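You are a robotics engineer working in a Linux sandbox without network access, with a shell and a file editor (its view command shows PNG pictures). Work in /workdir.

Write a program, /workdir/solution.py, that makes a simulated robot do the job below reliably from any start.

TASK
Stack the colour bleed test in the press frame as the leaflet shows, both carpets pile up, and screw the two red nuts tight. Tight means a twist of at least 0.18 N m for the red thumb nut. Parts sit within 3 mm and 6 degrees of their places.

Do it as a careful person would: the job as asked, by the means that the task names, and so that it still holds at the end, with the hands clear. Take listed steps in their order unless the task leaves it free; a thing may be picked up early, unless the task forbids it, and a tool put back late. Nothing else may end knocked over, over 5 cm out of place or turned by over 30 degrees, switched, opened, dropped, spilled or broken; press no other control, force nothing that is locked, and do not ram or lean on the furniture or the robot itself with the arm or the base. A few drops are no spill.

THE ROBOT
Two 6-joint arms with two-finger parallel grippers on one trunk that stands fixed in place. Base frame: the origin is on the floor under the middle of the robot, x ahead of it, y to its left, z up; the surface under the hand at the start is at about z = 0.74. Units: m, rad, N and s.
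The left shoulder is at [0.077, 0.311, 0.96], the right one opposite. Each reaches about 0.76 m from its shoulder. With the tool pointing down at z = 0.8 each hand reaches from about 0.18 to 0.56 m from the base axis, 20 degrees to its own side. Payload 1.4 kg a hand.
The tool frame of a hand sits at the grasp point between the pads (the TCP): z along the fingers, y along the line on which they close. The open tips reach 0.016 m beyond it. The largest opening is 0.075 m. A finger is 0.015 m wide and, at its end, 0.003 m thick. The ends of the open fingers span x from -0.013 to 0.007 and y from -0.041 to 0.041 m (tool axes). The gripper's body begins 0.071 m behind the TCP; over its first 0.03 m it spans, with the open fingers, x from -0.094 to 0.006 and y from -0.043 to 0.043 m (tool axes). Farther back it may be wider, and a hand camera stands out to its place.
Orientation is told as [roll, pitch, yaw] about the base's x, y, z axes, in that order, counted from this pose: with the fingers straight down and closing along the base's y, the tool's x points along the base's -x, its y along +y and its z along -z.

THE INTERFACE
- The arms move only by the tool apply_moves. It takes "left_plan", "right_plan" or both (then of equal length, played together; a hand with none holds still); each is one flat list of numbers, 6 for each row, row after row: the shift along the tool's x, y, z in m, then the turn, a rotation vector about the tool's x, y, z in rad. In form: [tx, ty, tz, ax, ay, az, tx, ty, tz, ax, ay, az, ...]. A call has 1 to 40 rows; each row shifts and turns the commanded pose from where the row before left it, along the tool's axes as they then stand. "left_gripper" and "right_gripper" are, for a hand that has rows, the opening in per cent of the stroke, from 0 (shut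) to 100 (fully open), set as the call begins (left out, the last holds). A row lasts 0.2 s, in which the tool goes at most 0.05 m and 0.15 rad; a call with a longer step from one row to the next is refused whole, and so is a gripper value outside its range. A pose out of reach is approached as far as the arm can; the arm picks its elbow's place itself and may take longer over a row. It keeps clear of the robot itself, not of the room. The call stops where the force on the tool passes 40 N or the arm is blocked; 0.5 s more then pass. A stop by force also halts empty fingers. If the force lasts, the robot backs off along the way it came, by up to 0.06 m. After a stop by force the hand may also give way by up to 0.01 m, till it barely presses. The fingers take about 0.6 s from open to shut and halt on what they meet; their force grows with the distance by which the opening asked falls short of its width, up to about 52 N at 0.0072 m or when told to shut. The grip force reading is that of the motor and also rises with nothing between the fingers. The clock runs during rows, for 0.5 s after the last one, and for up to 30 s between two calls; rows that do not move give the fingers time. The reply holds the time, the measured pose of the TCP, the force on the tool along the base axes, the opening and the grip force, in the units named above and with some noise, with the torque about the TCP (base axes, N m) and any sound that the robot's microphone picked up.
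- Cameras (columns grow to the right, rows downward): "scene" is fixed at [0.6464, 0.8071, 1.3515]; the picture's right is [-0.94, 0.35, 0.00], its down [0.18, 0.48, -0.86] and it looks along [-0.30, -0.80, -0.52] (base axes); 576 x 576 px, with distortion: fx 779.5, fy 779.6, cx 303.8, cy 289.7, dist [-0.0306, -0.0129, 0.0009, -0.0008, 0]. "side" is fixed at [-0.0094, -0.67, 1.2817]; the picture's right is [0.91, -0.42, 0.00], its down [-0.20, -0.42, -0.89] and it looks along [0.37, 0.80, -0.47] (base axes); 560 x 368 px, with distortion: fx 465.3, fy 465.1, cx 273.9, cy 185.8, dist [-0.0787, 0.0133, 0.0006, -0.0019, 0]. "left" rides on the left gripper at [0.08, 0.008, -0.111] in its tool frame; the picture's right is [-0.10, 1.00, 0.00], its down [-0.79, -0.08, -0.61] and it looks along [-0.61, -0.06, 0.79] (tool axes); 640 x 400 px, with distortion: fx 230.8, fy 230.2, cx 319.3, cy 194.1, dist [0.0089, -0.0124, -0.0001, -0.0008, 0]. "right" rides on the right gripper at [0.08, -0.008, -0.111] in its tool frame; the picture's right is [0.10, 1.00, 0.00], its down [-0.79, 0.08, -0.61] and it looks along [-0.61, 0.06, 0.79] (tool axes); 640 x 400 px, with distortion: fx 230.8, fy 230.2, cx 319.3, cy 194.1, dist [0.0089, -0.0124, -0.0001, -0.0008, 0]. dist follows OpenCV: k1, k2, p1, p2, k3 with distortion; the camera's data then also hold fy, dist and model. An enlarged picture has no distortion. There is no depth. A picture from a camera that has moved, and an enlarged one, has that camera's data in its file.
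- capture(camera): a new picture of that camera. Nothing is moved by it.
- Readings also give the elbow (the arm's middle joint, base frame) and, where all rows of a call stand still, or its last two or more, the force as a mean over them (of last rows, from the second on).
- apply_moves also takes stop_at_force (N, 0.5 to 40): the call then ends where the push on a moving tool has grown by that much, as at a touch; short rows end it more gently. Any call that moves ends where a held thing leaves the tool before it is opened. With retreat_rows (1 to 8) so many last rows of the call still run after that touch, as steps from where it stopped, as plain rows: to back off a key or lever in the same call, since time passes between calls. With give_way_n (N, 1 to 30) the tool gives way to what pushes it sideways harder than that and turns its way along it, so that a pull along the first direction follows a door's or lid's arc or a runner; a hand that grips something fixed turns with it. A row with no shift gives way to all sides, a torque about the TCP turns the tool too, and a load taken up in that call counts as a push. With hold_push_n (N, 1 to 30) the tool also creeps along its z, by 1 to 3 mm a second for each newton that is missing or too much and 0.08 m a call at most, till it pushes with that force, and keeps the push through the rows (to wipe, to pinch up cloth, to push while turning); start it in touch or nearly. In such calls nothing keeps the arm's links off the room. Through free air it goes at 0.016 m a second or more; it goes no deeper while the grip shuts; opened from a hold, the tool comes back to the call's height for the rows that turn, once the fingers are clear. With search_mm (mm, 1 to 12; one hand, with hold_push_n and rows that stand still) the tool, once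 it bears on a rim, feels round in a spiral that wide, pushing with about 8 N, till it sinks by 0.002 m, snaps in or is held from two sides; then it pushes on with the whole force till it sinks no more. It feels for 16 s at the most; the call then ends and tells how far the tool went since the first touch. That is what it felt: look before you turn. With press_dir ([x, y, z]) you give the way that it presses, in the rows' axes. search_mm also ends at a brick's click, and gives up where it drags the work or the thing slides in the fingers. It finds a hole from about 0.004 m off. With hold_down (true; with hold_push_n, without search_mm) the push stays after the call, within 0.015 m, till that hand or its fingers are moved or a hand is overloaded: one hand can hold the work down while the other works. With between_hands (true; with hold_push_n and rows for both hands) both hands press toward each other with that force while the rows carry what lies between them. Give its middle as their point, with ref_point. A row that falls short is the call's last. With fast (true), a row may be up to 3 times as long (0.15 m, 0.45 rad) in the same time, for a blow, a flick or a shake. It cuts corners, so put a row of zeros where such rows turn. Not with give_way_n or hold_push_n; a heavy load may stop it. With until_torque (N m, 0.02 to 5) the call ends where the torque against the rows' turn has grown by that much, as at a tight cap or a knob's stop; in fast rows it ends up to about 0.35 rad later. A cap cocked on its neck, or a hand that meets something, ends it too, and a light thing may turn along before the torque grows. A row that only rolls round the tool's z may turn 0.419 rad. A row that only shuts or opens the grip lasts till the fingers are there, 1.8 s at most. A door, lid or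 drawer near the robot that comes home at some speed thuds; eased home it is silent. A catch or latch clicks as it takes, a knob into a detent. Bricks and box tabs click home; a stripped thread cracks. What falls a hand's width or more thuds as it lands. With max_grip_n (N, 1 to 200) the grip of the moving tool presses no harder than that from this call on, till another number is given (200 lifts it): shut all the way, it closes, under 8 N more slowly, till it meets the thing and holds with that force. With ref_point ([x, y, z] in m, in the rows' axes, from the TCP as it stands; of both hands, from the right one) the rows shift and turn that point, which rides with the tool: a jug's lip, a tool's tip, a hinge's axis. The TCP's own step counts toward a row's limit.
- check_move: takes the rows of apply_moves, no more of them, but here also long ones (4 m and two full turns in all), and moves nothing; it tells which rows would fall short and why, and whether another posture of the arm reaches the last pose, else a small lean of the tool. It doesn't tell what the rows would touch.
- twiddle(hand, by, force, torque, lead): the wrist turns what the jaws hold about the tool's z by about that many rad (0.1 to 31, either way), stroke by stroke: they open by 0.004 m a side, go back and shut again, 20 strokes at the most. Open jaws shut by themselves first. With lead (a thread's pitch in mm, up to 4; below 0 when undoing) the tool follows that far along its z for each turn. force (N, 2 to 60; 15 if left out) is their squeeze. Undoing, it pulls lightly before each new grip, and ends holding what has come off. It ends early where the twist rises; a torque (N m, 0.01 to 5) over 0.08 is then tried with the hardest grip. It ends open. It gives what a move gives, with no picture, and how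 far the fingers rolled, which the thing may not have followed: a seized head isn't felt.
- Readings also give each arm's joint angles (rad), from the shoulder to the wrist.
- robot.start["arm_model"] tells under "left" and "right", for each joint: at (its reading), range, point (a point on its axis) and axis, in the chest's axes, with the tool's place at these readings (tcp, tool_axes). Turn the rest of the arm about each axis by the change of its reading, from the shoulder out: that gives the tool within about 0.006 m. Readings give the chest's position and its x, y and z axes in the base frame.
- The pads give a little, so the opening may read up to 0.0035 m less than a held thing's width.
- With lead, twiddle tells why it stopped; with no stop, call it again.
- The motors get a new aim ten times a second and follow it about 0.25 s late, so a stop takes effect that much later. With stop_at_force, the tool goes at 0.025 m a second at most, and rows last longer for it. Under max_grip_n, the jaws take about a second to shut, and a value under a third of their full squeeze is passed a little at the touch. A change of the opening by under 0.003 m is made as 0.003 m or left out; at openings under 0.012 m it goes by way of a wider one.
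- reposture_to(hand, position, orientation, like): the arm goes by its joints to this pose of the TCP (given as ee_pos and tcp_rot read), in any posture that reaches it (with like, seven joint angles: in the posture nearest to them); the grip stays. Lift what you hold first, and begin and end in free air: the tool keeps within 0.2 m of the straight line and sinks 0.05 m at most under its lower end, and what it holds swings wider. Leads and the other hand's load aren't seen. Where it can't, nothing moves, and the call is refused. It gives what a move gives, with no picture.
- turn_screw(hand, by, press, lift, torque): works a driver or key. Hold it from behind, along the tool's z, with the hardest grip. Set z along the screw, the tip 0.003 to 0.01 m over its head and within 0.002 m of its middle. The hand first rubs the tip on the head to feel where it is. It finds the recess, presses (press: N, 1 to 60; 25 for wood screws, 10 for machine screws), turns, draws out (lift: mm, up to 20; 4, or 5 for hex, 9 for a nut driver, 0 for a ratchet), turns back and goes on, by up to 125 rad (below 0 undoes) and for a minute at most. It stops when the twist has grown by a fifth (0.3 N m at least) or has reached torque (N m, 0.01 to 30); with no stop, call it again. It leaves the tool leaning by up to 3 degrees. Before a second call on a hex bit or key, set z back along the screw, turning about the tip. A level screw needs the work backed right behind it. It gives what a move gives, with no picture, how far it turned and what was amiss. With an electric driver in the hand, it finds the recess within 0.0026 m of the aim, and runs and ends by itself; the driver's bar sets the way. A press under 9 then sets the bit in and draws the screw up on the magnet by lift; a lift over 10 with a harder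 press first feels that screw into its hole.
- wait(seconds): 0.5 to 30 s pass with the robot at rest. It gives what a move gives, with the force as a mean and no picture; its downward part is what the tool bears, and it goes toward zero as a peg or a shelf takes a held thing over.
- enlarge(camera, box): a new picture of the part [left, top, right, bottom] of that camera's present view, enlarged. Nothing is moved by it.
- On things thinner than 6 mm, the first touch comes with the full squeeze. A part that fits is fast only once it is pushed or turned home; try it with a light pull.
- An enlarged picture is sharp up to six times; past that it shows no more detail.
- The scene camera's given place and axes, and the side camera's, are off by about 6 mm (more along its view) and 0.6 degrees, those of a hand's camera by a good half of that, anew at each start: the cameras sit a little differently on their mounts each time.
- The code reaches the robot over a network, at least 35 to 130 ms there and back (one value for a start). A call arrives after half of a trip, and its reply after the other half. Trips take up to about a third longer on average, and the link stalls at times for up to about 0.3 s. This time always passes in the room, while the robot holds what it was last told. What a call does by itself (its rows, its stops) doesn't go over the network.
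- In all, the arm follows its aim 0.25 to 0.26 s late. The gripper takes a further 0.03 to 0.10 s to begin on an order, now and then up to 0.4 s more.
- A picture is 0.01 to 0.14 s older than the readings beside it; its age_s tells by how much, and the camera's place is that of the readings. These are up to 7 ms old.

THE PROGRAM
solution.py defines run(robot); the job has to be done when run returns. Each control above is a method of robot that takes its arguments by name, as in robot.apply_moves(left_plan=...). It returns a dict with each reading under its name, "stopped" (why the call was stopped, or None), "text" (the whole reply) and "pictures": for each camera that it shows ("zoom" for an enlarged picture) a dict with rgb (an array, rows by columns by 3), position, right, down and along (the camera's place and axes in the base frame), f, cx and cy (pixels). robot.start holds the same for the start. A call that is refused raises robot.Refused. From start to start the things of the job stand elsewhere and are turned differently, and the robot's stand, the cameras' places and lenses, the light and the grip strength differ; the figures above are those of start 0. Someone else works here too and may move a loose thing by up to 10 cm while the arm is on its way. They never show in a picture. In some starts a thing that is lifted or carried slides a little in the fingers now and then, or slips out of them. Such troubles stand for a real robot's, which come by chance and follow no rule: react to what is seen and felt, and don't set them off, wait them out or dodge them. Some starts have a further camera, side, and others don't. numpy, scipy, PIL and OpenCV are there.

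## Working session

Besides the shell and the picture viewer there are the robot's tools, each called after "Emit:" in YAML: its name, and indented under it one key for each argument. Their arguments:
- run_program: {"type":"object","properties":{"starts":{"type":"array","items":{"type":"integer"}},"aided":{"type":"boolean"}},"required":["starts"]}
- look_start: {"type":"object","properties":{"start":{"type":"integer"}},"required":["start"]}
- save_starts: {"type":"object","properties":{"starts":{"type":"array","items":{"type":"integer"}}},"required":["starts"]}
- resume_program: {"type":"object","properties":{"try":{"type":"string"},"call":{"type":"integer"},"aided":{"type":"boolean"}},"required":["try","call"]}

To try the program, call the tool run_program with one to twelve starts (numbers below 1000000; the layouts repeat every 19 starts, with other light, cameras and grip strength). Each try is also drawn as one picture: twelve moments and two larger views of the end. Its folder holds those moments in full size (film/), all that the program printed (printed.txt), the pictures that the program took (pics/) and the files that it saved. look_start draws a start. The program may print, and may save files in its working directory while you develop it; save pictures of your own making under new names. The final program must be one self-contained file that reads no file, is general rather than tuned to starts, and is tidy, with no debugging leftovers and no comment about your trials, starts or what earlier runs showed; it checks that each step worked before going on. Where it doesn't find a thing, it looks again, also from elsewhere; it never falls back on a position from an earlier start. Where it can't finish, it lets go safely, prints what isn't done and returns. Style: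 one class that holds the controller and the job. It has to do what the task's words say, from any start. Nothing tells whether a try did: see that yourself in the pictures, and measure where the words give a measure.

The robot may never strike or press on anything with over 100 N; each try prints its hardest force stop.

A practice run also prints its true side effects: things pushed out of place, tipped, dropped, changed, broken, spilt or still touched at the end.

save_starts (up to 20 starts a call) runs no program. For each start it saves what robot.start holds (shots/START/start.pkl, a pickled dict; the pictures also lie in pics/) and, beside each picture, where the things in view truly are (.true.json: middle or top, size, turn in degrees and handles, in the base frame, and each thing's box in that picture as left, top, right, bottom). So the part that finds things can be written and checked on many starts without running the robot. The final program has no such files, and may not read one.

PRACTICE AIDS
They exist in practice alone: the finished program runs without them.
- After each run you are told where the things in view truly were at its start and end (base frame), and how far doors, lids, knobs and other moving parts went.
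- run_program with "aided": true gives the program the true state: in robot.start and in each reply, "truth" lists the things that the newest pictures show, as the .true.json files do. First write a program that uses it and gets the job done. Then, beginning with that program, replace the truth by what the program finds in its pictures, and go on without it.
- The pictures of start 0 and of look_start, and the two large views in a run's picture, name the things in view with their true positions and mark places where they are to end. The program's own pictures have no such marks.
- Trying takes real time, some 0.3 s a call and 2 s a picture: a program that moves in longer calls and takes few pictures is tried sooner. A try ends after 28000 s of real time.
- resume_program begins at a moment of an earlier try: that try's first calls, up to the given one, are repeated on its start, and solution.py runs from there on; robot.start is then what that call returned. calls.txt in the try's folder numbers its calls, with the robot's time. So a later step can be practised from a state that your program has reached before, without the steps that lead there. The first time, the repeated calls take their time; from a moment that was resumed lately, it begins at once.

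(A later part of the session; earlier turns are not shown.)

Emit:
run_program:
  starts: [101,102,103,104,105,106,107,108,109,110,111,112]
  aided: false

```text
start 101: the program ran to its end; ended at 1247 s after 700 calls; force stops 0; side effects: none; picture: runs/040_start101/film.png
truly, at the start (base frame, m): red carpet specimen middle [0.256, 0.266, 0.757], turned -73.0 degrees; white felt pad middle [0.328, 0.285, 0.755], turned -72.0 degrees; amber divider plate middle [0.427, -0.094, 0.755], turned -69.0 degrees; blue carpet specimen middle [0.358, -0.124, 0.757], turned -65.0 degrees; white felt pad middle [0.401, 0.304, 0.755], turned -77.0 degrees; pressure bar middle [0.226, 0.044, 0.754], turned -109.0 degrees; press load middle [0.491, 0.021, 0.771], turned 71.0 degrees; red thumb nut middle [0.498, 0.107, 0.75], turned 29.0 degrees; red thumb nut middle [0.257, -0.109, 0.75], turned -38.0 degrees; specimen rest middle [0.328, 0.285, 0.746], turned -75.0 degrees; specimen rest middle [0.393, -0.109, 0.746], turned -67.0 degrees; press frame middle [0.385, 0.075, 0.783], turned -90.0 degrees; blue tube plug middle [0.306, 0.503, 0.747], turned 1.0 degrees; blue tube plug middle [0.226, 0.503, 0.747], turned 1.0 degrees; leaflet middle [0.682, 0.054, 0.873], turned -84.0 degrees
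truly, at the end (base frame, m): red carpet specimen middle [0.386, 0.075, 0.76], turned -90.0 degrees; white felt pad middle [0.386, 0.074, 0.789], turned -90.0 degrees; amber divider plate middle [0.386, 0.076, 0.773], turned -90.0 degrees; blue carpet specimen middle [0.384, 0.076, 0.781], turned -90.0 degrees; white felt pad middle [0.386, 0.074, 0.768], turned -90.0 degrees; pressure bar middle [0.386, 0.074, 0.805], turned -90.0 degrees; press load middle [0.386, 0.074, 0.832], turned 71.0 degrees; red thumb nut middle [0.385, 0.147, 0.811], turned 34.0 degrees; red thumb nut middle [0.385, 0.003, 0.811], turned -32.0 degrees; blue tube plug middle [0.226, 0.503, 0.747], turned 1.0 degrees; blue tube plug middle [0.306, 0.503, 0.747], turned 1.0 degrees; specimen rest middle [0.328, 0.285, 0.746], turned -75.0 degrees; green tube plug middle [0.266, 0.683, 0.747], turned 1.0 degrees; green tube plug middle [0.186, 0.683, 0.747], turned 1.0 degrees; red carpet strip middle [0.075, -0.662, 0.788], turned -180.0 degrees; yellow tube plug middle [0.346, 0.683, 0.747], turned 1.0 degrees
The test is stacked and both thumb nuts are tight.

start 102: the program ran to its end; ended at 1248 s after 679 calls; force stops 0; side effects: none; picture: runs/040_start102/film.png
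truly, at the start (base frame, m): red carpet specimen middle [0.413, 0.224, 0.757], turned -78.0 degrees; white felt pad middle [0.487, 0.237, 0.755], turned -77.0 degrees; amber divider plate middle [0.594, -0.172, 0.755], turned -58.0 degrees; blue carpet specimen middle [0.532, -0.214, 0.757], turned -54.0 degrees; white felt pad middle [0.561, 0.25, 0.755], turned -82.0 degrees; pressure bar middle [0.315, 0.053, 0.754], turned -68.0 degrees; press load middle [0.314, -0.167, 0.771], turned 146.0 degrees; red thumb nut middle [0.418, -0.111, 0.75], turned 9.0 degrees; red thumb nut middle [0.4, -0.224, 0.75], turned 8.0 degrees; blue tube plug middle [0.326, 0.453, 0.747], turned 1.0 degrees; blue tube plug middle [0.406, 0.453, 0.747], turned 1.0 degrees; green tube plug middle [0.286, 0.633, 0.747], turned 1.0 degrees; green tube plug middle [0.366, 0.633, 0.747], turned 1.0 degrees; press frame middle [0.485, 0.025, 0.783], turned -90.0 degrees; specimen rest middle [0.563, -0.193, 0.746], turned -56.0 degrees; yellow tube plug middle [0.446, 0.633, 0.747], turned 1.0 degrees
truly, at the end (base frame, m): red carpet specimen middle [0.485, 0.024, 0.76], turned -90.0 degrees; white felt pad middle [0.486, 0.025, 0.768], turned -90.0 degrees; amber divider plate middle [0.484, 0.026, 0.773], turned 90.0 degrees; blue carpet specimen middle [0.484, 0.026, 0.781], turned 90.0 degrees; white felt pad middle [0.485, 0.025, 0.789], turned -90.0 degrees; pressure bar middle [0.486, 0.025, 0.806], turned -90.0 degrees; press load middle [0.486, 0.026, 0.832], turned 144.0 degrees; red thumb nut middle [0.485, 0.097, 0.811], turned 14.0 degrees; red thumb nut middle [0.485, -0.047, 0.811], turned 16.0 degrees; blue tube plug middle [0.326, 0.453, 0.747], turned 1.0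 degrees; blue tube plug middle [0.406, 0.453, 0.747], turned 1.0 degrees; green tube plug middle [0.286, 0.633, 0.747], turned 1.0 degrees; green tube plug middle [0.366, 0.633, 0.747], turned 1.0 degrees; specimen rest middle [0.487, 0.237, 0.746], turned -80.0 degrees; red carpet strip middle [0.175, -0.712, 0.788], turned -180.0 degrees; yellow tube plug middle [0.446, 0.633, 0.747], turned 1.0 degrees
The test is stacked and both thumb nuts are tight.

start 103: the program ran to its end; ended at 1243 s after 699 calls; force stops 0; side effects: none; picture: runs/040_start103/film.png
truly, at the start (base frame, m): red carpet specimen middle [0.401, 0.226, 0.757], turned -100.0 degrees; white felt pad middle [0.475, 0.211, 0.755], turned -99.0 degrees; amber divider plate middle [0.416, -0.197, 0.755], turned -117.0 degrees; blue carpet specimen middle [0.348, -0.166, 0.757], turned -113.0 degrees; white felt pad middle [0.548, 0.195, 0.755], turned -104.0 degrees; pressure bar middle [0.313, 0.096, 0.754], turned 97.0 degrees; press load middle [0.583, 0.082, 0.771], turned -107.0 degrees; red thumb nut middle [0.514, -0.11, 0.75], turned -126.0 degrees; red thumb nut middle [0.608, -0.056, 0.75], turned 27.0 degrees; specimen rest middle [0.475, 0.211, 0.746], turned -102.0 degrees; blue tube plug middle [0.326, 0.453, 0.747], turned 1.0 degrees; blue tube plug middle [0.406, 0.453, 0.747], turned 1.0 degrees; press frame middle [0.485, 0.025, 0.783], turned -90.0 degrees; red carpet strip middle [0.175, -0.712, 0.788], turned -180.0 degrees; specimen rest middle [0.382, -0.182, 0.746], turned -115.0 degrees; red carpet strip middle [0.175, -0.758, 0.788], turned 180.0 degrees
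truly, at the end (base frame, m): red carpet specimen middle [0.485, 0.024, 0.76], turned -90.0 degrees; white felt pad middle [0.486, 0.024, 0.789], turned -90.0 degrees; amber divider plate middle [0.486, 0.026, 0.773], turned -90.0 degrees; blue carpet specimen middle [0.485, 0.025, 0.781], turned -90.0 degrees; white felt pad middle [0.485, 0.024, 0.768], turned -90.0 degrees; pressure bar middle [0.486, 0.024, 0.805], turned 90.0 degrees; press load middle [0.486, 0.024, 0.832], turned -107.0 degrees; red thumb nut middle [0.485, -0.047, 0.811], turned -140.0 degrees; red thumb nut middle [0.485, 0.097, 0.811], turned 17.0 degrees; blue tube plug middle [0.326, 0.453, 0.747], turned 1.0 degrees; blue tube plug middle [0.406, 0.453, 0.747], turned 1.0 degrees; green tube plug middle [0.286, 0.633, 0.747], turned 1.0 degrees; specimen rest middle [0.382, -0.182, 0.746], turned -115.0 degrees; green tube plug middle [0.366, 0.633, 0.747], turned 1.0 degrees; red carpet strip middle [0.175, -0.712, 0.788], turned -180.0 degrees; specimen rest middle [0.474, 0.211, 0.746], turned -102.0 degrees
The test is stacked and both thumb nuts are tight.

start 104: the program ran to its end; ended at 1239 s after 695 calls; force stops 0; side effects: none; picture: runs/040_start104/film.png
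truly, at the start (base frame, m): red carpet specimen middle [0.281, 0.269, 0.757], turned -61.0 degrees; white felt pad middle [0.348, 0.303, 0.755], turned -60.0 degrees; amber divider plate middle [0.436, -0.115, 0.755], turned -83.0 degrees; blue carpet specimen middle [0.362, -0.127, 0.757], turned -79.0 degrees; white felt pad middle [0.415, 0.337, 0.755], turned -65.0 degrees; pressure bar middle [0.251, 0.061, 0.754], turned 100.0 degrees; press load middle [0.279, -0.106, 0.771], turned 62.0 degrees; red thumb nut middle [0.281, -0.184, 0.75], turned -21.0 degrees; red thumb nut middle [0.495, -0.028, 0.75], turned -92.0 degrees; specimen rest middle [0.348, 0.303, 0.746], turned -63.0 degrees; press frame middle [0.385, 0.075, 0.783], turned -90.0 degrees; blue tube plug middle [0.306, 0.503, 0.747], turned 1.0 degrees; blue tube plug middle [0.226, 0.503, 0.747], turned 1.0 degrees; orange seal ring middle [0.22, -0.715, 0.748], turned -180.0 degrees; specimen rest middle [0.399, -0.121, 0.746], turned -81.0 degrees; cream carpet strip middle [-0.015, -0.662, 0.788], turned -180.0 degrees
truly, at the end (base frame, m): red carpet specimen middle [0.384, 0.075, 0.76], turned -90.0 degrees; white felt pad middle [0.386, 0.075, 0.789], turned -90.0 degrees; amber divider plate middle [0.385, 0.075, 0.773], turned -90.0 degrees; blue carpet specimen middle [0.385, 0.076, 0.781], turned -90.0 degrees; white felt pad middle [0.386, 0.076, 0.768], turned -90.0 degrees; pressure bar middle [0.386, 0.075, 0.805], turned 90.0 degrees; press load middle [0.386, 0.075, 0.832], turned 62.0 degrees; red thumb nut middle [0.385, 0.003, 0.811], turned -35.0 degrees; red thumb nut middle [0.386, 0.147, 0.811], turned -79.0 degrees; blue tube plug middle [0.226, 0.503, 0.747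], turned 1.0 degrees; blue tube plug middle [0.306, 0.503, 0.747], turned 1.0 degrees; specimen rest middle [0.348, 0.303, 0.746], turned -63.0 degrees; red carpet strip middle [0.075, -0.662, 0.788], turned -180.0 degrees; green tube plug middle [0.266, 0.683, 0.747], turned 1.0 degrees; green tube plug middle [0.186, 0.683, 0.747], turned 1.0 degrees; yellow tube plug middle [0.346, 0.683, 0.747], turned 1.0 degrees
The test is stacked and both thumb nuts are tight.

start 105: the program ran to its end; ended at 1255 s after 685 calls; force stops 0; side effects: none; picture: runs/040_start105/film.png
truly, at the start (base frame, m): red carpet specimen middle [0.413, 0.143, 0.757], turned -76.0 degrees; white felt pad middle [0.486, 0.158, 0.755], turned -75.0 degrees; amber divider plate middle [0.488, -0.194, 0.755], turned -93.0 degrees; blue carpet specimen middle [0.413, -0.193, 0.757], turned -89.0 degrees; white felt pad middle [0.559, 0.174, 0.755], turned -80.0 degrees; pressure bar middle [0.25, 0.097, 0.754], turned -86.0 degrees; press load middle [0.276, -0.198, 0.771], turned 44.0 degrees; red thumb nut middle [0.257, -0.03, 0.75], turned -82.0 degrees; red thumb nut middle [0.31, -0.128, 0.75], turned -14.0 degrees; blue tube plug middle [0.276, 0.403, 0.747], turned 1.0 degrees; blue tube plug middle [0.356, 0.403, 0.747], turned 1.0 degrees; green tube plug middle [0.236, 0.583, 0.747], turned 1.0 degrees; green tube plug middle [0.316, 0.583, 0.747], turned 1.0 degrees; yellow tube plug middle [0.396, 0.583, 0.747], turned 1.0 degrees; specimen rest middle [0.45, -0.193, 0.746], turned -91.0 degrees; press frame middle [0.435, -0.025, 0.783], turned -90.0 degrees
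truly, at the end (base frame, m): red carpet specimen middle [0.436, -0.025, 0.76], turned -90.0 degrees; white felt pad middle [0.435, -0.026, 0.768], turned -90.0 degrees; amber divider plate middle [0.435, -0.024, 0.773], turned -90.0 degrees; blue carpet specimen middle [0.435, -0.025, 0.781], turned -90.0 degrees; white felt pad middle [0.436, -0.024, 0.789], turned -90.0 degrees; pressure bar middle [0.436, -0.025, 0.805], turned -90.0 degrees; press load middle [0.436, -0.024, 0.832], turned 43.0 degrees; red thumb nut middle [0.435, 0.047, 0.811], turned -61.0 degrees; red thumb nut middle [0.435, -0.097, 0.811], turned -23.0 degrees; blue tube plug middle [0.276, 0.403, 0.747], turned 1.0 degrees; blue tube plug middle [0.356, 0.403, 0.747], turned 1.0 degrees; green tube plug middle [0.236, 0.583, 0.747], turned 1.0 degrees; green tube plug middle [0.316, 0.583, 0.747], turned 1.0 degrees; yellow tube plug middle [0.396, 0.583, 0.747], turned 1.0 degrees; specimen rest middle [0.45, -0.193, 0.746], turned -91.0 degrees; specimen rest middle [0.485, 0.158, 0.746], turned -78.0 degrees
Mishap: the thumb nut is not where it was.
The test is stacked and both thumb nuts are tight.

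start 106: the program ran to its end; ended at 1274 s after 685 calls; force stops 0; side effects: none; picture: runs/040_start106/film.png
truly, at the start (base frame, m): red carpet specimen middle [0.338, 0.222, 0.757], turned -55.0 degrees; white felt pad middle [0.401, 0.263, 0.755], turned -54.0 degrees; amber divider plate middle [0.506, -0.215, 0.755], turned -110.0 degrees; blue carpet specimen middle [0.435, -0.192, 0.757], turned -106.0 degrees; white felt pad middle [0.464, 0.303, 0.755], turned -59.0 degrees; pressure bar middle [0.247, 0.066, 0.754], turned -95.0 degrees; press load middle [0.547, -0.04, 0.771], turned 110.0 degrees; red thumb nut middle [0.275, -0.215, 0.75], turned -91.0 degrees; red thumb nut middle [0.326, -0.064, 0.75], turned 97.0 degrees; press frame middle [0.435, 0.025, 0.783], turned -90.0 degrees; specimen rest middle [0.401, 0.263, 0.746], turned -57.0 degrees; specimen rest middle [0.47, -0.204, 0.746], turned -108.0 degrees; blue tube plug middle [0.276, 0.453, 0.747], turned 1.0 degrees; blue tube plug middle [0.356, 0.453, 0.747], turned 1.0 degrees
truly, at the end (base frame, m): red carpet specimen middle [0.435, 0.025, 0.76], turned -90.0 degrees; white felt pad middle [0.436, 0.024, 0.768], turned -90.0 degrees; amber divider plate middle [0.435, 0.024, 0.773], turned -90.0 degrees; blue carpet specimen middle [0.435, 0.025, 0.781], turned -90.0 degrees; white felt pad middle [0.436, 0.025, 0.789], turned -90.0 degrees; pressure bar middle [0.436, 0.025, 0.805], turned -90.0 degrees; press load middle [0.436, 0.026, 0.832], turned 109.0 degrees; red thumb nut middle [0.435, -0.047, 0.811], turned -124.0 degrees; red thumb nut middle [0.435, 0.097, 0.811], turned 101.0 degrees; blue tube plug middle [0.276, 0.453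, 0.747], turned 1.0 degrees; blue tube plug middle [0.356, 0.453, 0.747], turned 1.0 degrees; specimen rest middle [0.401, 0.263, 0.746], turned -57.0 degrees; green tube plug middle [0.236, 0.633, 0.747], turned 1.0 degrees; green tube plug middle [0.316, 0.633, 0.747], turned 1.0 degrees; yellow tube plug middle [0.396, 0.633, 0.747], turned 1.0 degrees; specimen rest middle [0.47, -0.204, 0.746], turned -108.0 degrees
The test is stacked and both thumb nuts are tight.

start 107: the program ran to its end; ended at 1301 s after 714 calls; force stops 0; side effects: none; picture: runs/040_start107/film.png
truly, at the start (base frame, m): red carpet specimen middle [0.233, 0.156, 0.757], turned -53.0 degrees; white felt pad middle [0.294, 0.199, 0.755], turned -52.0 degrees; amber divider plate middle [0.454, -0.215, 0.755], turned -82.0 degrees; blue carpet specimen middle [0.38, -0.229, 0.757], turned -78.0 degrees; white felt pad middle [0.356, 0.242, 0.755], turned -57.0 degrees; pressure bar middle [0.202, -0.009, 0.754], turned 74.0 degrees; press load middle [0.298, -0.171, 0.771], turned -167.0 degrees; red thumb nut middle [0.301, -0.092, 0.75], turned 73.0 degrees; red thumb nut middle [0.199, -0.273, 0.75], turned 115.0 degrees; press frame middle [0.385, -0.025, 0.783], turned -90.0 degrees; specimen rest middle [0.294, 0.199, 0.746], turned -55.0 degrees; specimen rest middle [0.417, -0.222, 0.746], turned -80.0 degrees; leaflet middle [0.605, -0.02, 0.873], turned -90.0 degrees; blue tube plug middle [0.306, 0.403, 0.747], turned 1.0 degrees; blue tube plug middle [0.226, 0.403, 0.747], turned 1.0 degrees
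truly, at the end (base frame, m): red carpet specimen middle [0.386, -0.024, 0.76], turned -90.0 degrees; white felt pad middle [0.385, -0.026, 0.789], turned -90.0 degrees; amber divider plate middle [0.384, -0.024, 0.773], turned -90.0 degrees; blue carpet specimen middle [0.384, -0.025, 0.781], turned -90.0 degrees; white felt pad middle [0.386, -0.025, 0.768], turned -90.0 degrees; pressure bar middle [0.384, -0.025, 0.805], turned 90.0 degrees; press load middle [0.385, -0.025, 0.832], turned -167.0 degrees; red thumb nut middle [0.385, 0.047, 0.811], turned 44.0 degrees; red thumb nut middle [0.385, -0.097, 0.811], turned 40.0 degrees; blue tube plug middle [0.226, 0.403, 0.747], turned 1.0 degrees; blue tube plug middle [0.306, 0.403, 0.747], turned 1.0 degrees; green tube plug middle [0.266, 0.583, 0.747], turned 1.0 degrees; specimen rest middle [0.294, 0.2, 0.746], turned -55.0 degrees; green tube plug middle [0.186, 0.583, 0.747], turned 1.0 degrees; yellow tube plug middle [0.346, 0.583, 0.747], turned 1.0 degrees; specimen rest middle [0.417, -0.222, 0.746], turned -80.0 degrees
The test is stacked and both thumb nuts are tight.

start 108: the program ran to its end; ended at 1280 s after 701 calls; force stops 0; side effects: none; picture: runs/040_start108/film.png
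truly, at the start (base frame, m): red carpet specimen middle [0.387, 0.182, 0.757], turned -66.0 degrees; white felt pad middle [0.457, 0.21, 0.755], turned -65.0 degrees; amber divider plate middle [0.551, -0.251, 0.755], turned -83.0 degrees; blue carpet specimen middle [0.477, -0.263, 0.757], turned -79.0 degrees; white felt pad middle [0.526, 0.239, 0.755], turned -70.0 degrees; pressure bar middle [0.288, 0.107, 0.754], turned -88.0 degrees; press load middle [0.298, -0.178, 0.771], turned 88.0 degrees; red thumb nut middle [0.617, -0.097, 0.75], turned -142.0 degrees; red thumb nut middle [0.408, -0.202, 0.75], turned -36.0 degrees; specimen rest middle [0.457, 0.21, 0.746], turned -68.0 degrees; specimen rest middle [0.514, -0.257, 0.746], turned -81.0 degrees; press frame middle [0.485, -0.025, 0.783], turned -90.0 degrees; blue tube plug middle [0.326, 0.403, 0.747], turned 1.0 degrees; blue tube plug middle [0.406, 0.403, 0.747], turned 1.0 degrees
truly, at the end (base frame, m): red carpet specimen middle [0.485, -0.026, 0.76], turned -90.0 degrees; white felt pad middle [0.485, -0.026, 0.768], turned -90.0 degrees; amber divider plate middle [0.486, -0.024, 0.773], turned -90.0 degrees; blue carpet specimen middle [0.486, -0.025, 0.781], turned -90.0 degrees; white felt pad middle [0.486, -0.026, 0.789], turned -90.0 degrees; pressure bar middle [0.485, -0.024, 0.805], turned -90.0 degrees; press load middle [0.485, -0.025, 0.832], turned 89.0 degrees; red thumb nut middle [0.485, 0.047, 0.811], turned -169.0 degrees; red thumb nut middle [0.485, -0.097, 0.811], turned -29.0 degrees; blue tube plug middle [0.326, 0.403, 0.747], turned 1.0 degrees; blue tube plug middle [0.406, 0.403, 0.747], turned 1.0 degrees; green tube plug middle [0.286, 0.583, 0.747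], turned 1.0 degrees; green tube plug middle [0.366, 0.583, 0.747], turned 1.0 degrees; specimen rest middle [0.455, 0.21, 0.746], turned -68.0 degrees; yellow tube plug middle [0.446, 0.583, 0.747], turned 1.0 degrees; specimen rest middle [0.514, -0.257, 0.746], turned -81.0 degrees
The test is stacked and both thumb nuts are tight.

start 109: the program ran to its end; ended at 1318 s after 710 calls; force stops 0; side effects: none; picture: runs/040_start109/film.png
truly, at the start (base frame, m): red carpet specimen middle [0.346, 0.092, 0.757], turned -53.0 degrees; white felt pad middle [0.408, 0.135, 0.755], turned -52.0 degrees; amber divider plate middle [0.475, -0.248, 0.755], turned -92.0 degrees; blue carpet specimen middle [0.4, -0.248, 0.757], turned -88.0 degrees; white felt pad middle [0.469, 0.178, 0.755], turned -57.0 degrees; pressure bar middle [0.304, -0.067, 0.754], turned 117.0 degrees; press load middle [0.239, -0.297, 0.771], turned -1.0 degrees; red thumb nut middle [0.387, -0.353, 0.75], turned -37.0 degrees; red thumb nut middle [0.324, -0.257, 0.75], turned 176.0 degrees; specimen rest middle [0.438, -0.248, 0.746], turned -90.0 degrees; specimen rest middle [0.408, 0.135, 0.746], turned -55.0 degrees; press frame middle [0.435, -0.075, 0.783], turned -90.0 degrees; blue tube plug middle [0.276, 0.353, 0.747], turned 1.0 degrees; blue tube plug middle [0.356, 0.353, 0.747], turned 1.0 degrees; leaflet middle [0.68, -0.081, 0.873], turned -98.0 degrees
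truly, at the end (base frame, m): red carpet specimen middle [0.435, -0.075, 0.76], turned -90.0 degrees; white felt pad middle [0.436, -0.076, 0.768], turned -90.0 degrees; amber divider plate middle [0.435, -0.075, 0.773], turned -91.0 degrees; blue carpet specimen middle [0.436, -0.075, 0.781], turned -90.0 degrees; white felt pad middle [0.436, -0.075, 0.789], turned -90.0 degrees; pressure bar middle [0.436, -0.075, 0.805], turned 90.0 degrees; press load middle [0.435, -0.075, 0.832], turned -3.0 degrees; red thumb nut middle [0.435, -0.147, 0.811], turned -32.0 degrees; red thumb nut middle [0.436, -0.003, 0.811], turned 172.0 degrees; blue tube plug middle [0.276, 0.353, 0.747], turned 1.0 degrees; green tube plug middle [0.236, 0.533, 0.747], turned 1.0 degrees; blue tube plug middle [0.356, 0.353, 0.747], turned 1.0 degrees; green tube plug middle [0.316, 0.533, 0.747], turned 1.0 degrees; yellow tube plug middle [0.396, 0.533, 0.747], turned 1.0 degrees; specimen rest middle [0.438, -0.248, 0.746], turned -90.0 degrees; specimen rest middle [0.408, 0.135, 0.746], turned -55.0 degrees
Mishap: the press load is not where it was.
The test is stacked and both thumb nuts are tight.

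start 110: the program ran to its end; ended at 1388 s after 794 calls; force stops 0; side effects: none; picture: runs/040_start110/film.png
truly, at the start (base frame, m): red carpet specimen middle [0.429, 0.179, 0.757], turned -87.0 degrees; white felt pad middle [0.504, 0.179, 0.755], turned -86.0 degrees; amber divider plate middle [0.491, -0.239, 0.755], turned -98.0 degrees; blue carpet specimen middle [0.417, -0.231, 0.757], turned -94.0 degrees; white felt pad middle [0.579, 0.18, 0.755], turned -91.0 degrees; pressure bar middle [0.345, 0.091, 0.754], turned -83.0 degrees; press load middle [0.6, -0.32, 0.771], turned 111.0 degrees; red thumb nut middle [0.364, -0.051, 0.75], turned -73.0 degrees; red thumb nut middle [0.43, -0.01, 0.75], turned -85.0 degrees; blue tube plug middle [0.376, 0.403, 0.747], turned 1.0 degrees; green tube plug middle [0.336, 0.583, 0.747], turned 1.0 degrees; specimen rest middle [0.454, -0.235, 0.746], turned -96.0 degrees; blue tube plug middle [0.456, 0.403, 0.747], turned 1.0 degrees; green tube plug middle [0.416, 0.583, 0.747], turned 1.0 degrees; yellow tube plug middle [0.496, 0.583, 0.747], turned 1.0 degrees; press frame middle [0.535, -0.025, 0.783], turned -90.0 degrees
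truly, at the end (base frame, m): red carpet specimen middle [0.536, -0.024, 0.76], turned -90.0 degrees; white felt pad middle [0.534, -0.026, 0.768], turned -90.0 degrees; amber divider plate middle [0.534, -0.025, 0.773], turned -90.0 degrees; blue carpet specimen middle [0.534, -0.025, 0.781], turned -90.0 degrees; white felt pad middle [0.535, -0.026, 0.789], turned -90.0 degrees; pressure bar middle [0.535, -0.025, 0.805], turned -90.0 degrees; press load middle [0.535, -0.024, 0.832], turned 110.0 degrees; red thumb nut middle [0.534, -0.097, 0.811], turned -110.0 degrees; red thumb nut middle [0.535, 0.047, 0.811], turned -111.0 degrees; blue tube plug middle [0.376, 0.403, 0.747], turned 1.0 degrees; green tube plug middle [0.336, 0.583, 0.747], turned 1.0 degrees; blue tube plug middle [0.456, 0.403, 0.747], turned 1.0 degrees; green tube plug middle [0.416, 0.583, 0.747], turned 1.0 degrees; specimen rest middle [0.454, -0.235, 0.746], turned -96.0 degrees; yellow tube plug middle [0.496, 0.583, 0.747], turned 1.0 degrees; red carpet strip middle [0.225, -0.762, 0.788], turned -180.0 degrees
The test is stacked and both thumb nuts are tight.

start 111: the program ran to its end; ended at 1428 s after 778 calls; force stops 0; side effects: none; picture: runs/040_start111/film.png
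truly, at the start (base frame, m): red carpet specimen middle [0.277, 0.106, 0.757], turned -94.0 degrees; white felt pad middle [0.352, 0.098, 0.755], turned -93.0 degrees; amber divider plate middle [0.445, -0.27, 0.755], turned -96.0 degrees; blue carpet specimen middle [0.37, -0.265, 0.757], turned -92.0 degrees; white felt pad middle [0.426, 0.089, 0.755], turned -98.0 degrees; pressure bar middle [0.204, -0.228, 0.754], turned -88.0 degrees; press load middle [0.315, -0.359, 0.771], turned 178.0 degrees; red thumb nut middle [0.296, -0.189, 0.75], turned 162.0 degrees; red thumb nut middle [0.378, -0.364, 0.75], turned -176.0 degrees; specimen rest middle [0.352, 0.098, 0.746], turned -96.0 degrees; specimen rest middle [0.408, -0.267, 0.746], turned -94.0 degrees; press frame middle [0.385, -0.075, 0.783], turned -90.0 degrees; blue tube plug middle [0.306, 0.353, 0.747], turned 1.0 degrees; blue tube plug middle [0.226, 0.353, 0.747], turned 1.0 degrees; leaflet middle [0.676, -0.031, 0.873], turned -87.0 degrees
truly, at the end (base frame, m): red carpet specimen middle [0.384, -0.076, 0.76], turned -90.0 degrees; white felt pad middle [0.384, -0.076, 0.768], turned -90.0 degrees; amber divider plate middle [0.384, -0.075, 0.773], turned -90.0 degrees; blue carpet specimen middle [0.385, -0.075, 0.781], turned -90.0 degrees; white felt pad middle [0.386, -0.076, 0.789], turned -90.0 degrees; pressure bar middle [0.385, -0.075, 0.805], turned -90.0 degrees; press load middle [0.386, -0.076, 0.832], turned 142.0 degrees; red thumb nut middle [0.385, -0.003, 0.811], turned 156.0 degrees; red thumb nut middle [0.385, -0.147, 0.811], turned 174.0 degrees; blue tube plug middle [0.226, 0.353, 0.747], turned 1.0 degrees; blue tube plug middle [0.306, 0.353, 0.747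], turned 1.0 degrees; green tube plug middle [0.266, 0.533, 0.747], turned 1.0 degrees; green tube plug middle [0.186, 0.533, 0.747], turned 1.0 degrees; yellow tube plug middle [0.346, 0.533, 0.747], turned 1.0 degrees; specimen rest middle [0.428, -0.233, 0.746], turned -122.0 degrees; specimen rest middle [0.352, 0.098, 0.746], turned -96.0 degrees
Mishap: the amber plate slipped out of the fingers.
Mishap: the press load slipped out of the fingers.
Mishap: the press load is not where it was.
The test is stacked and both thumb nuts are tight.

start 112: the program ran to its end; ended at 1269 s after 658 calls; force stops 0; side effects: none; picture: runs/040_start112/film.png
truly, at the start (base frame, m): red carpet specimen middle [0.331, 0.213, 0.757], turned -61.0 degrees; white felt pad middle [0.398, 0.247, 0.755], turned -60.0 degrees; amber divider plate middle [0.463, -0.148, 0.755], turned -85.0 degrees; blue carpet specimen middle [0.388, -0.157, 0.757], turned -81.0 degrees; white felt pad middle [0.464, 0.282, 0.755], turned -65.0 degrees; pressure bar middle [0.273, 0.051, 0.754], turned -84.0 degrees; press load middle [0.493, 0.032, 0.771], turned 34.0 degrees; red thumb nut middle [0.313, -0.122, 0.75], turned -166.0 degrees; red thumb nut middle [0.435, -0.262, 0.75], turned -49.0 degrees; specimen rest middle [0.425, -0.153, 0.746], turned -83.0 degrees; press frame middle [0.385, 0.025, 0.783], turned -90.0 degrees; specimen rest middle [0.398, 0.247, 0.746], turned -63.0 degrees; leaflet middle [0.68, -0.021, 0.873], turned -99.0 degrees; blue tube plug middle [0.306, 0.453, 0.747], turned 1.0 degrees; blue tube plug middle [0.226, 0.453, 0.747], turned 1.0 degrees
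truly, at the end (base frame, m): red carpet specimen middle [0.384, 0.026, 0.76], turned -90.0 degrees; white felt pad middle [0.384, 0.026, 0.768], turned -90.0 degrees; amber divider plate middle [0.385, 0.025, 0.773], turned -90.0 degrees; blue carpet specimen middle [0.385, 0.025, 0.781], turned -90.0 degrees; white felt pad middle [0.386, 0.024, 0.789], turned -90.0 degrees; pressure bar middle [0.385, 0.024, 0.805], turned -90.0 degrees; press load middle [0.385, 0.025, 0.832], turned 33.0 degrees; red thumb nut middle [0.385, 0.097, 0.811], turned 176.0 degrees; red thumb nut middle [0.385, -0.047, 0.811], turned -52.0 degrees; blue tube plug middle [0.226, 0.453, 0.747], turned 1.0 degrees; blue tube plug middle [0.306, 0.453, 0.747], turned 1.0 degrees; specimen rest middle [0.398, 0.247, 0.746], turned -63.0 degrees; green tube plug middle [0.266, 0.633, 0.747], turned 1.0 degrees; green tube plug middle [0.186, 0.633, 0.747], turned 1.0 degrees; yellow tube plug middle [0.346, 0.633, 0.747], turned 1.0 degrees; specimen rest middle [0.425, -0.153, 0.746], turned -83.0 degrees
The test is stacked and both thumb nuts are tight.
```

```bash
cd /workdir; ls runs/040_start111 runs/040_start111/film; ls runs/040_start111/pics | wc -l; ls runs/040_start111/pics | head -8; head -5 runs/040_start111/calls.txt; cat runs/040_start111/printed.txt
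```

```text
runs/040_start111:
calls.txt
film
film.png
pics
printed.txt
solution.py

runs/040_start111/film:
00_0s.png
01_44s.png
02_79s.png
03_137s.png
04_220s.png
05_305s.png
06_477s.png
07_647s.png
08_800s.png
09_989s.png
10_1167s.png
11_1428s.png
346
000_left.json
000_left.png
000_right.json
000_right.png
000_scene.json
000_scene.png
000_side.json
000_side.png
1 2.2 s apply_moves
2 4.8 s apply_moves
3 5.9 s wait
4 5.9 s capture
5 10.2 s apply_moves
Mishap: the amber plate slipped out of the fingers.
Mishap: the press load slipped out of the fingers.
Mishap: the press load is not where it was.
The test is stacked and both thumb nuts are tight.
```

View /workdir/runs/040_start111/film.png

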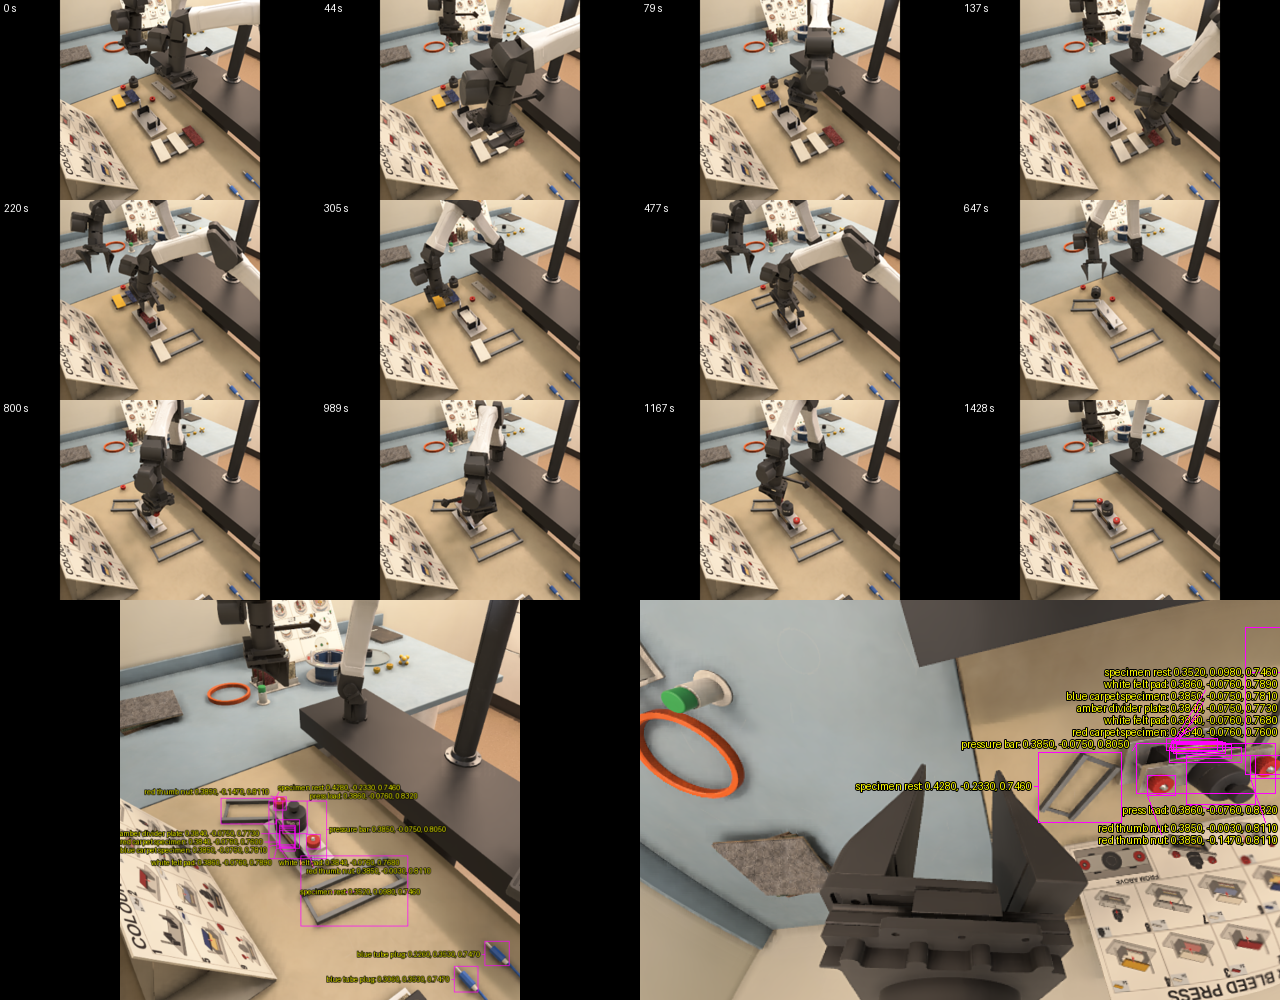

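```bash
cd /workdir; awk '$2>560 && $2<720' runs/040_start111/calls.txt | awk '{printf "%s:%s:%s ", $1,int($2),substr($4,1,3)} END{print ""}'; ls runs/040_start111/pics/*.png | xargs -n1 basename | tr '\n' ' ' | cut -c1-3500
```

```text
404:561:app 405:562:wai 406:562:enl 407:564:app 408:565:wai 409:565:enl 410:567:app 411:568:app 412:569:app 413:570:app 414:572:app 415:575:app 416:577:wai 417:578:wai 418:579:wai 419:581:app 420:582:wai 421:582:cap 422:585:app 423:586:wai 424:587:wai 425:587:cap 426:609:app 427:610:wai 428:610:cap 429:647:app 430:648:wai 431:648:enl 432:649:app 433:650:wai 434:650:enl 435:653:app 436:654:app 437:655:app 438:656:app 439:658:app 440:664:app 441:665:app 442:666:app 443:666:app 444:667:app 445:669:app 446:670:app 447:672:app 448:681:app 449:682:wai 450:682:enl 451:683:app 452:684:wai 453:684:enl 454:686:wai 455:687:wai 456:687:app 457:688:app 458:690:app 459:693:app 460:694:wai 461:694:cap 462:697:app 463:698:wai 464:698:cap 465:704:app 466:705:wai 467:705:enl 468:706:app 469:707:wai 470:707:enl 471:710:app 472:711:app 473:711:app 474:713:app 475:715:app 
000_left.png 000_right.png 000_scene.png 000_side.png 005_left.png 010_zoom.png 012_zoom.png 016_zoom.png 018_zoom.png 023_zoom.png 026_zoom.png 030_zoom.png 033_zoom.png 038_zoom.png 042_zoom.png 045_left.png 049_left.png 053_left.png 057_left.png 063_right.png 067_zoom.png 069_zoom.png 074_zoom.png 076_zoom.png 080_zoom.png 082_zoom.png 086_zoom.png 089_zoom.png 093_zoom.png 096_zoom.png 100_zoom.png 104_zoom.png 108_right.png 111_right.png 115_right.png 118_right.png 124_zoom.png 128_zoom.png 140_zoom.png 142_zoom.png 146_zoom.png 148_zoom.png 151_zoom.png 153_zoom.png 157_zoom.png 159_zoom.png 167_zoom.png 169_zoom.png 174_zoom.png 176_zoom.png 181_zoom.png 184_zoom.png 195_zoom.png 197_zoom.png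 200_zoom.png 202_zoom.png 206_zoom.png 208_zoom.png 214_zoom.png 216_zoom.png 222_zoom.png 224_zoom.png 229_zoom.png 232_zoom.png 248_right.png 252_right.png 255_zoom.png 259_zoom.png 270_zoom.png 272_zoom.png 275_zoom.png 278_zoom.png 281_zoom.png 284_zoom.png 291_zoom.png 294_zoom.png 299_zoom.png 302_zoom.png 307_zoom.png 310_zoom.png 320_zoom.png 322_zoom.png 325_zoom.png 327_zoom.png 330_zoom.png 332_zoom.png 338_zoom.png 340_zoom.png 345_zoom.png 347_zoom.png 352_zoom.png 355_zoom.png 364_zoom.png 366_zoom.png 370_zoom.png 372_zoom.png 375_zoom.png 377_zoom.png 380_zoom.png 382_zoom.png 385_zoom.png 387_zoom.png 392_zoom.png 394_zoom.png 399_zoom.png 401_zoom.png 405_zoom.png 409_zoom.png 419_zoom.png 421_zoom.png 426_zoom.png 428_zoom.png 438_zoom.png 440_zoom.png 446_zoom.png 448_zoom.png 453_zoom.png 456_zoom.png 468_right.png 473_right.png 476_right.png 480_zoom.png 483_zoom.png 500_zoom.png 503_zoom.png 511_right.png 514_right.png 517_zoom.png 520_zoom.png 530_zoom.png 532_zoom.png 535_zoom.png 538_zoom.png 541_zoom.png 544_zoom.png 547_zoom.png 550_zoom.png 555_zoom.png 559_zoom.png 564_zoom.png 567_zoom.png 571_zoom.png 574_zoom.png 584_zoom.png 586_zoom.png 589_zoom.png 592_zoom.png 595_zoom.png 598_zoom.png 604_zoom.png 607_zoom.png 613_zoom.png 616_zoom.png 620_zoom.png 623_zoom.png 632_zoom.png 634_zoom.png 639_zoom.png 642_zoom.png 645_zoom.png 648_zoom.png 651_zoom.png 654_zoom.png 659_zoom.png 662_zoom.png 667_zoom.png 670_zoom.png 675_zoom.png 742_zoom.png 815_zoom.png 826_zoom.png 829_zoom.png 840_zoom.png 
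```

```bash
cd /workdir; python - <<'E'
import cv2,numpy as np
fs=['456_zoom','468_right','473_right','476_right','480_zoom','483_zoom','500_zoom','503_zoom','511_right']
ims=[]
for f in fs:
    im=cv2.resize(cv2.imread(f'runs/040_start111/pics/{f}.png'),(533,333)); cv2.putText(im,f,(5,20),0,.7,(0,255,255),2); ims.append(im)
cv2.imwrite('view/a.png',np.vstack([np.hstack(ims[i:i+3]) for i in (0,3,6)]))
E
```

```text
(no output)
```

View /workdir/view/a.png

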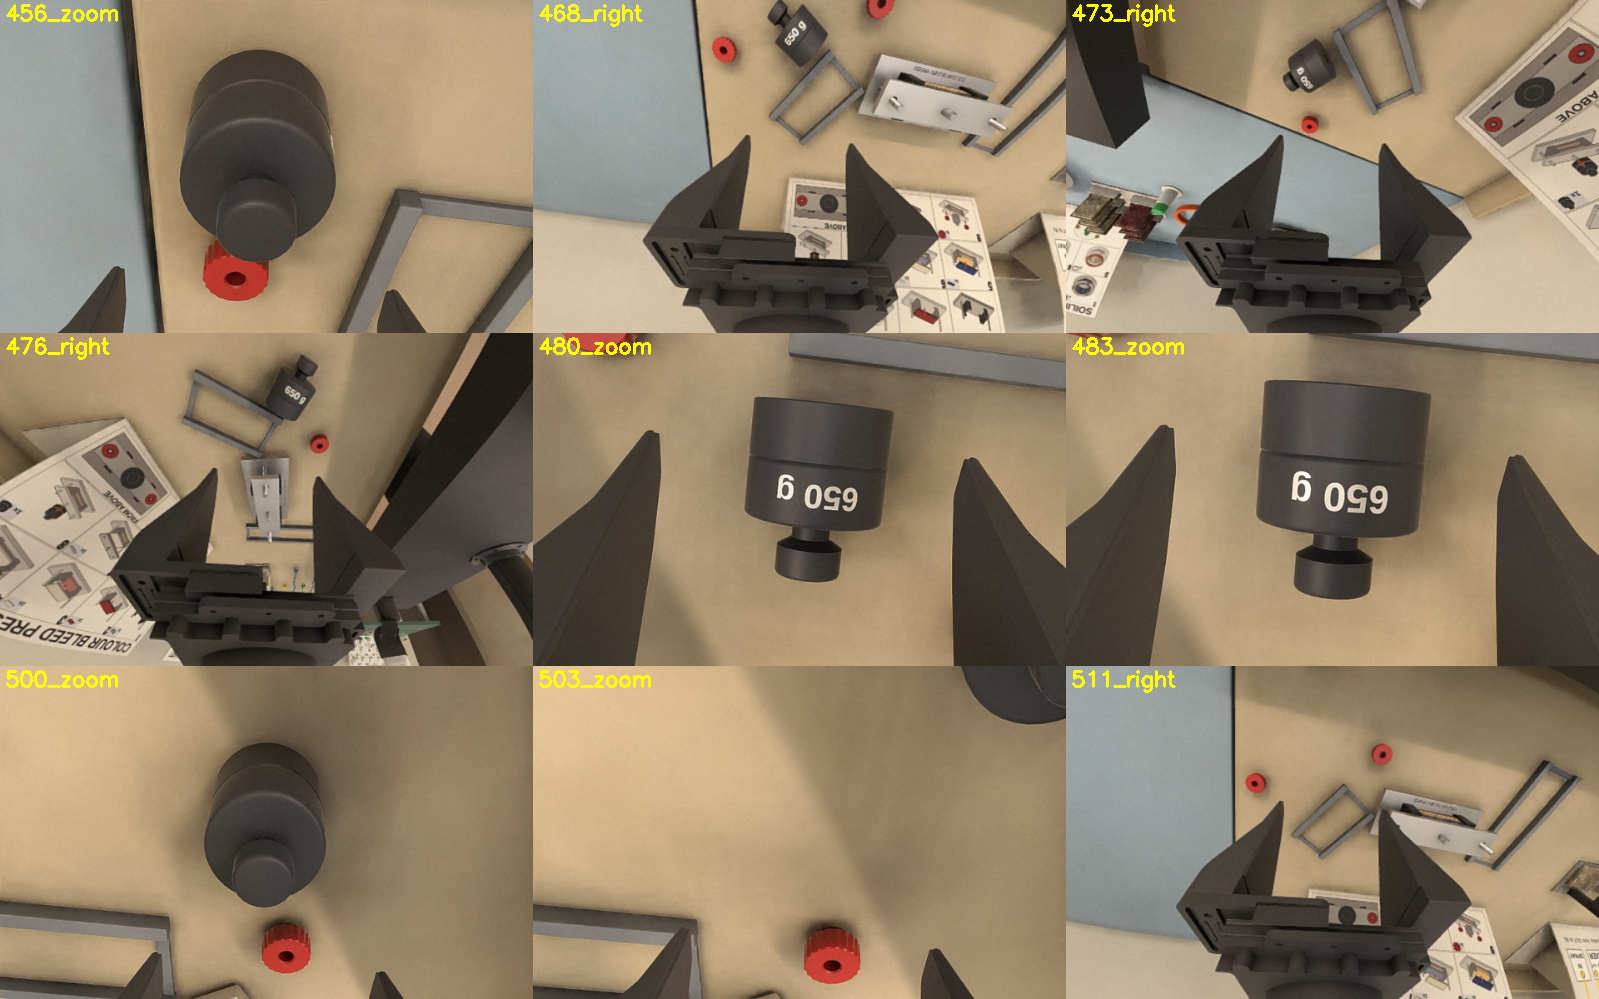

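```bash
cd /workdir; for r in runs/034_start*; do echo -n "${r##*_} "; grep SCREW $r/out.txt | tail -3 | awk '{printf "%s %s %s %s | ", $3,$4,$5,$NF} END{print ""}'; done; cmp solution.py old/final_v1.py && echo same
```

```text
start2053 right False 7.01 0.11] | left True 7.03 -0.06] | right True 7.07 -0.15] | 
start2054 right False 7.01 0.17] | left True 7.29 0.17] | right True 7.01 -0.06] | 
start2055 right False 7.01 0.23] | left True 7.00 -0.05] | right True 7.07 -0.05] | 
start2058 left True 6.97 0.04] | left True 6.96 -0.02] | left True 7.00 -0.17] | 
start2059 left True 7.00 -0.06] | right True 7.17 -0.02] | left True 7.00 -0.06] | 
start2060 right False 7.01 0.12] | left True 7.03 -0.03] | right True 7.03 -0.21] | 
start2062 right False 7.01 0.27] | left True 7.07 -0.09] | right True 7.01 -0.05] | 
start2064 right False 7.00 0.17] | right True 7.17 -0.1] | right True 7.11 -0.12] | 
start2065 right False 7.01 0.13] | left True 6.99 -0.12] | right True 7.07 -0.04] | 
start2066 right False 7.01 0.25] | left True 7.06 -0.09] | right True 7.06 -0.08] | 
start2067 left True 6.99 -0.06] | right True 7.18 -0.1] | left True 7.11 -0.08] | 
start2068 right False 7.01 0.24] | right True 7.01 -0.08] | right True 7.06 -0.06] | 
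same
```

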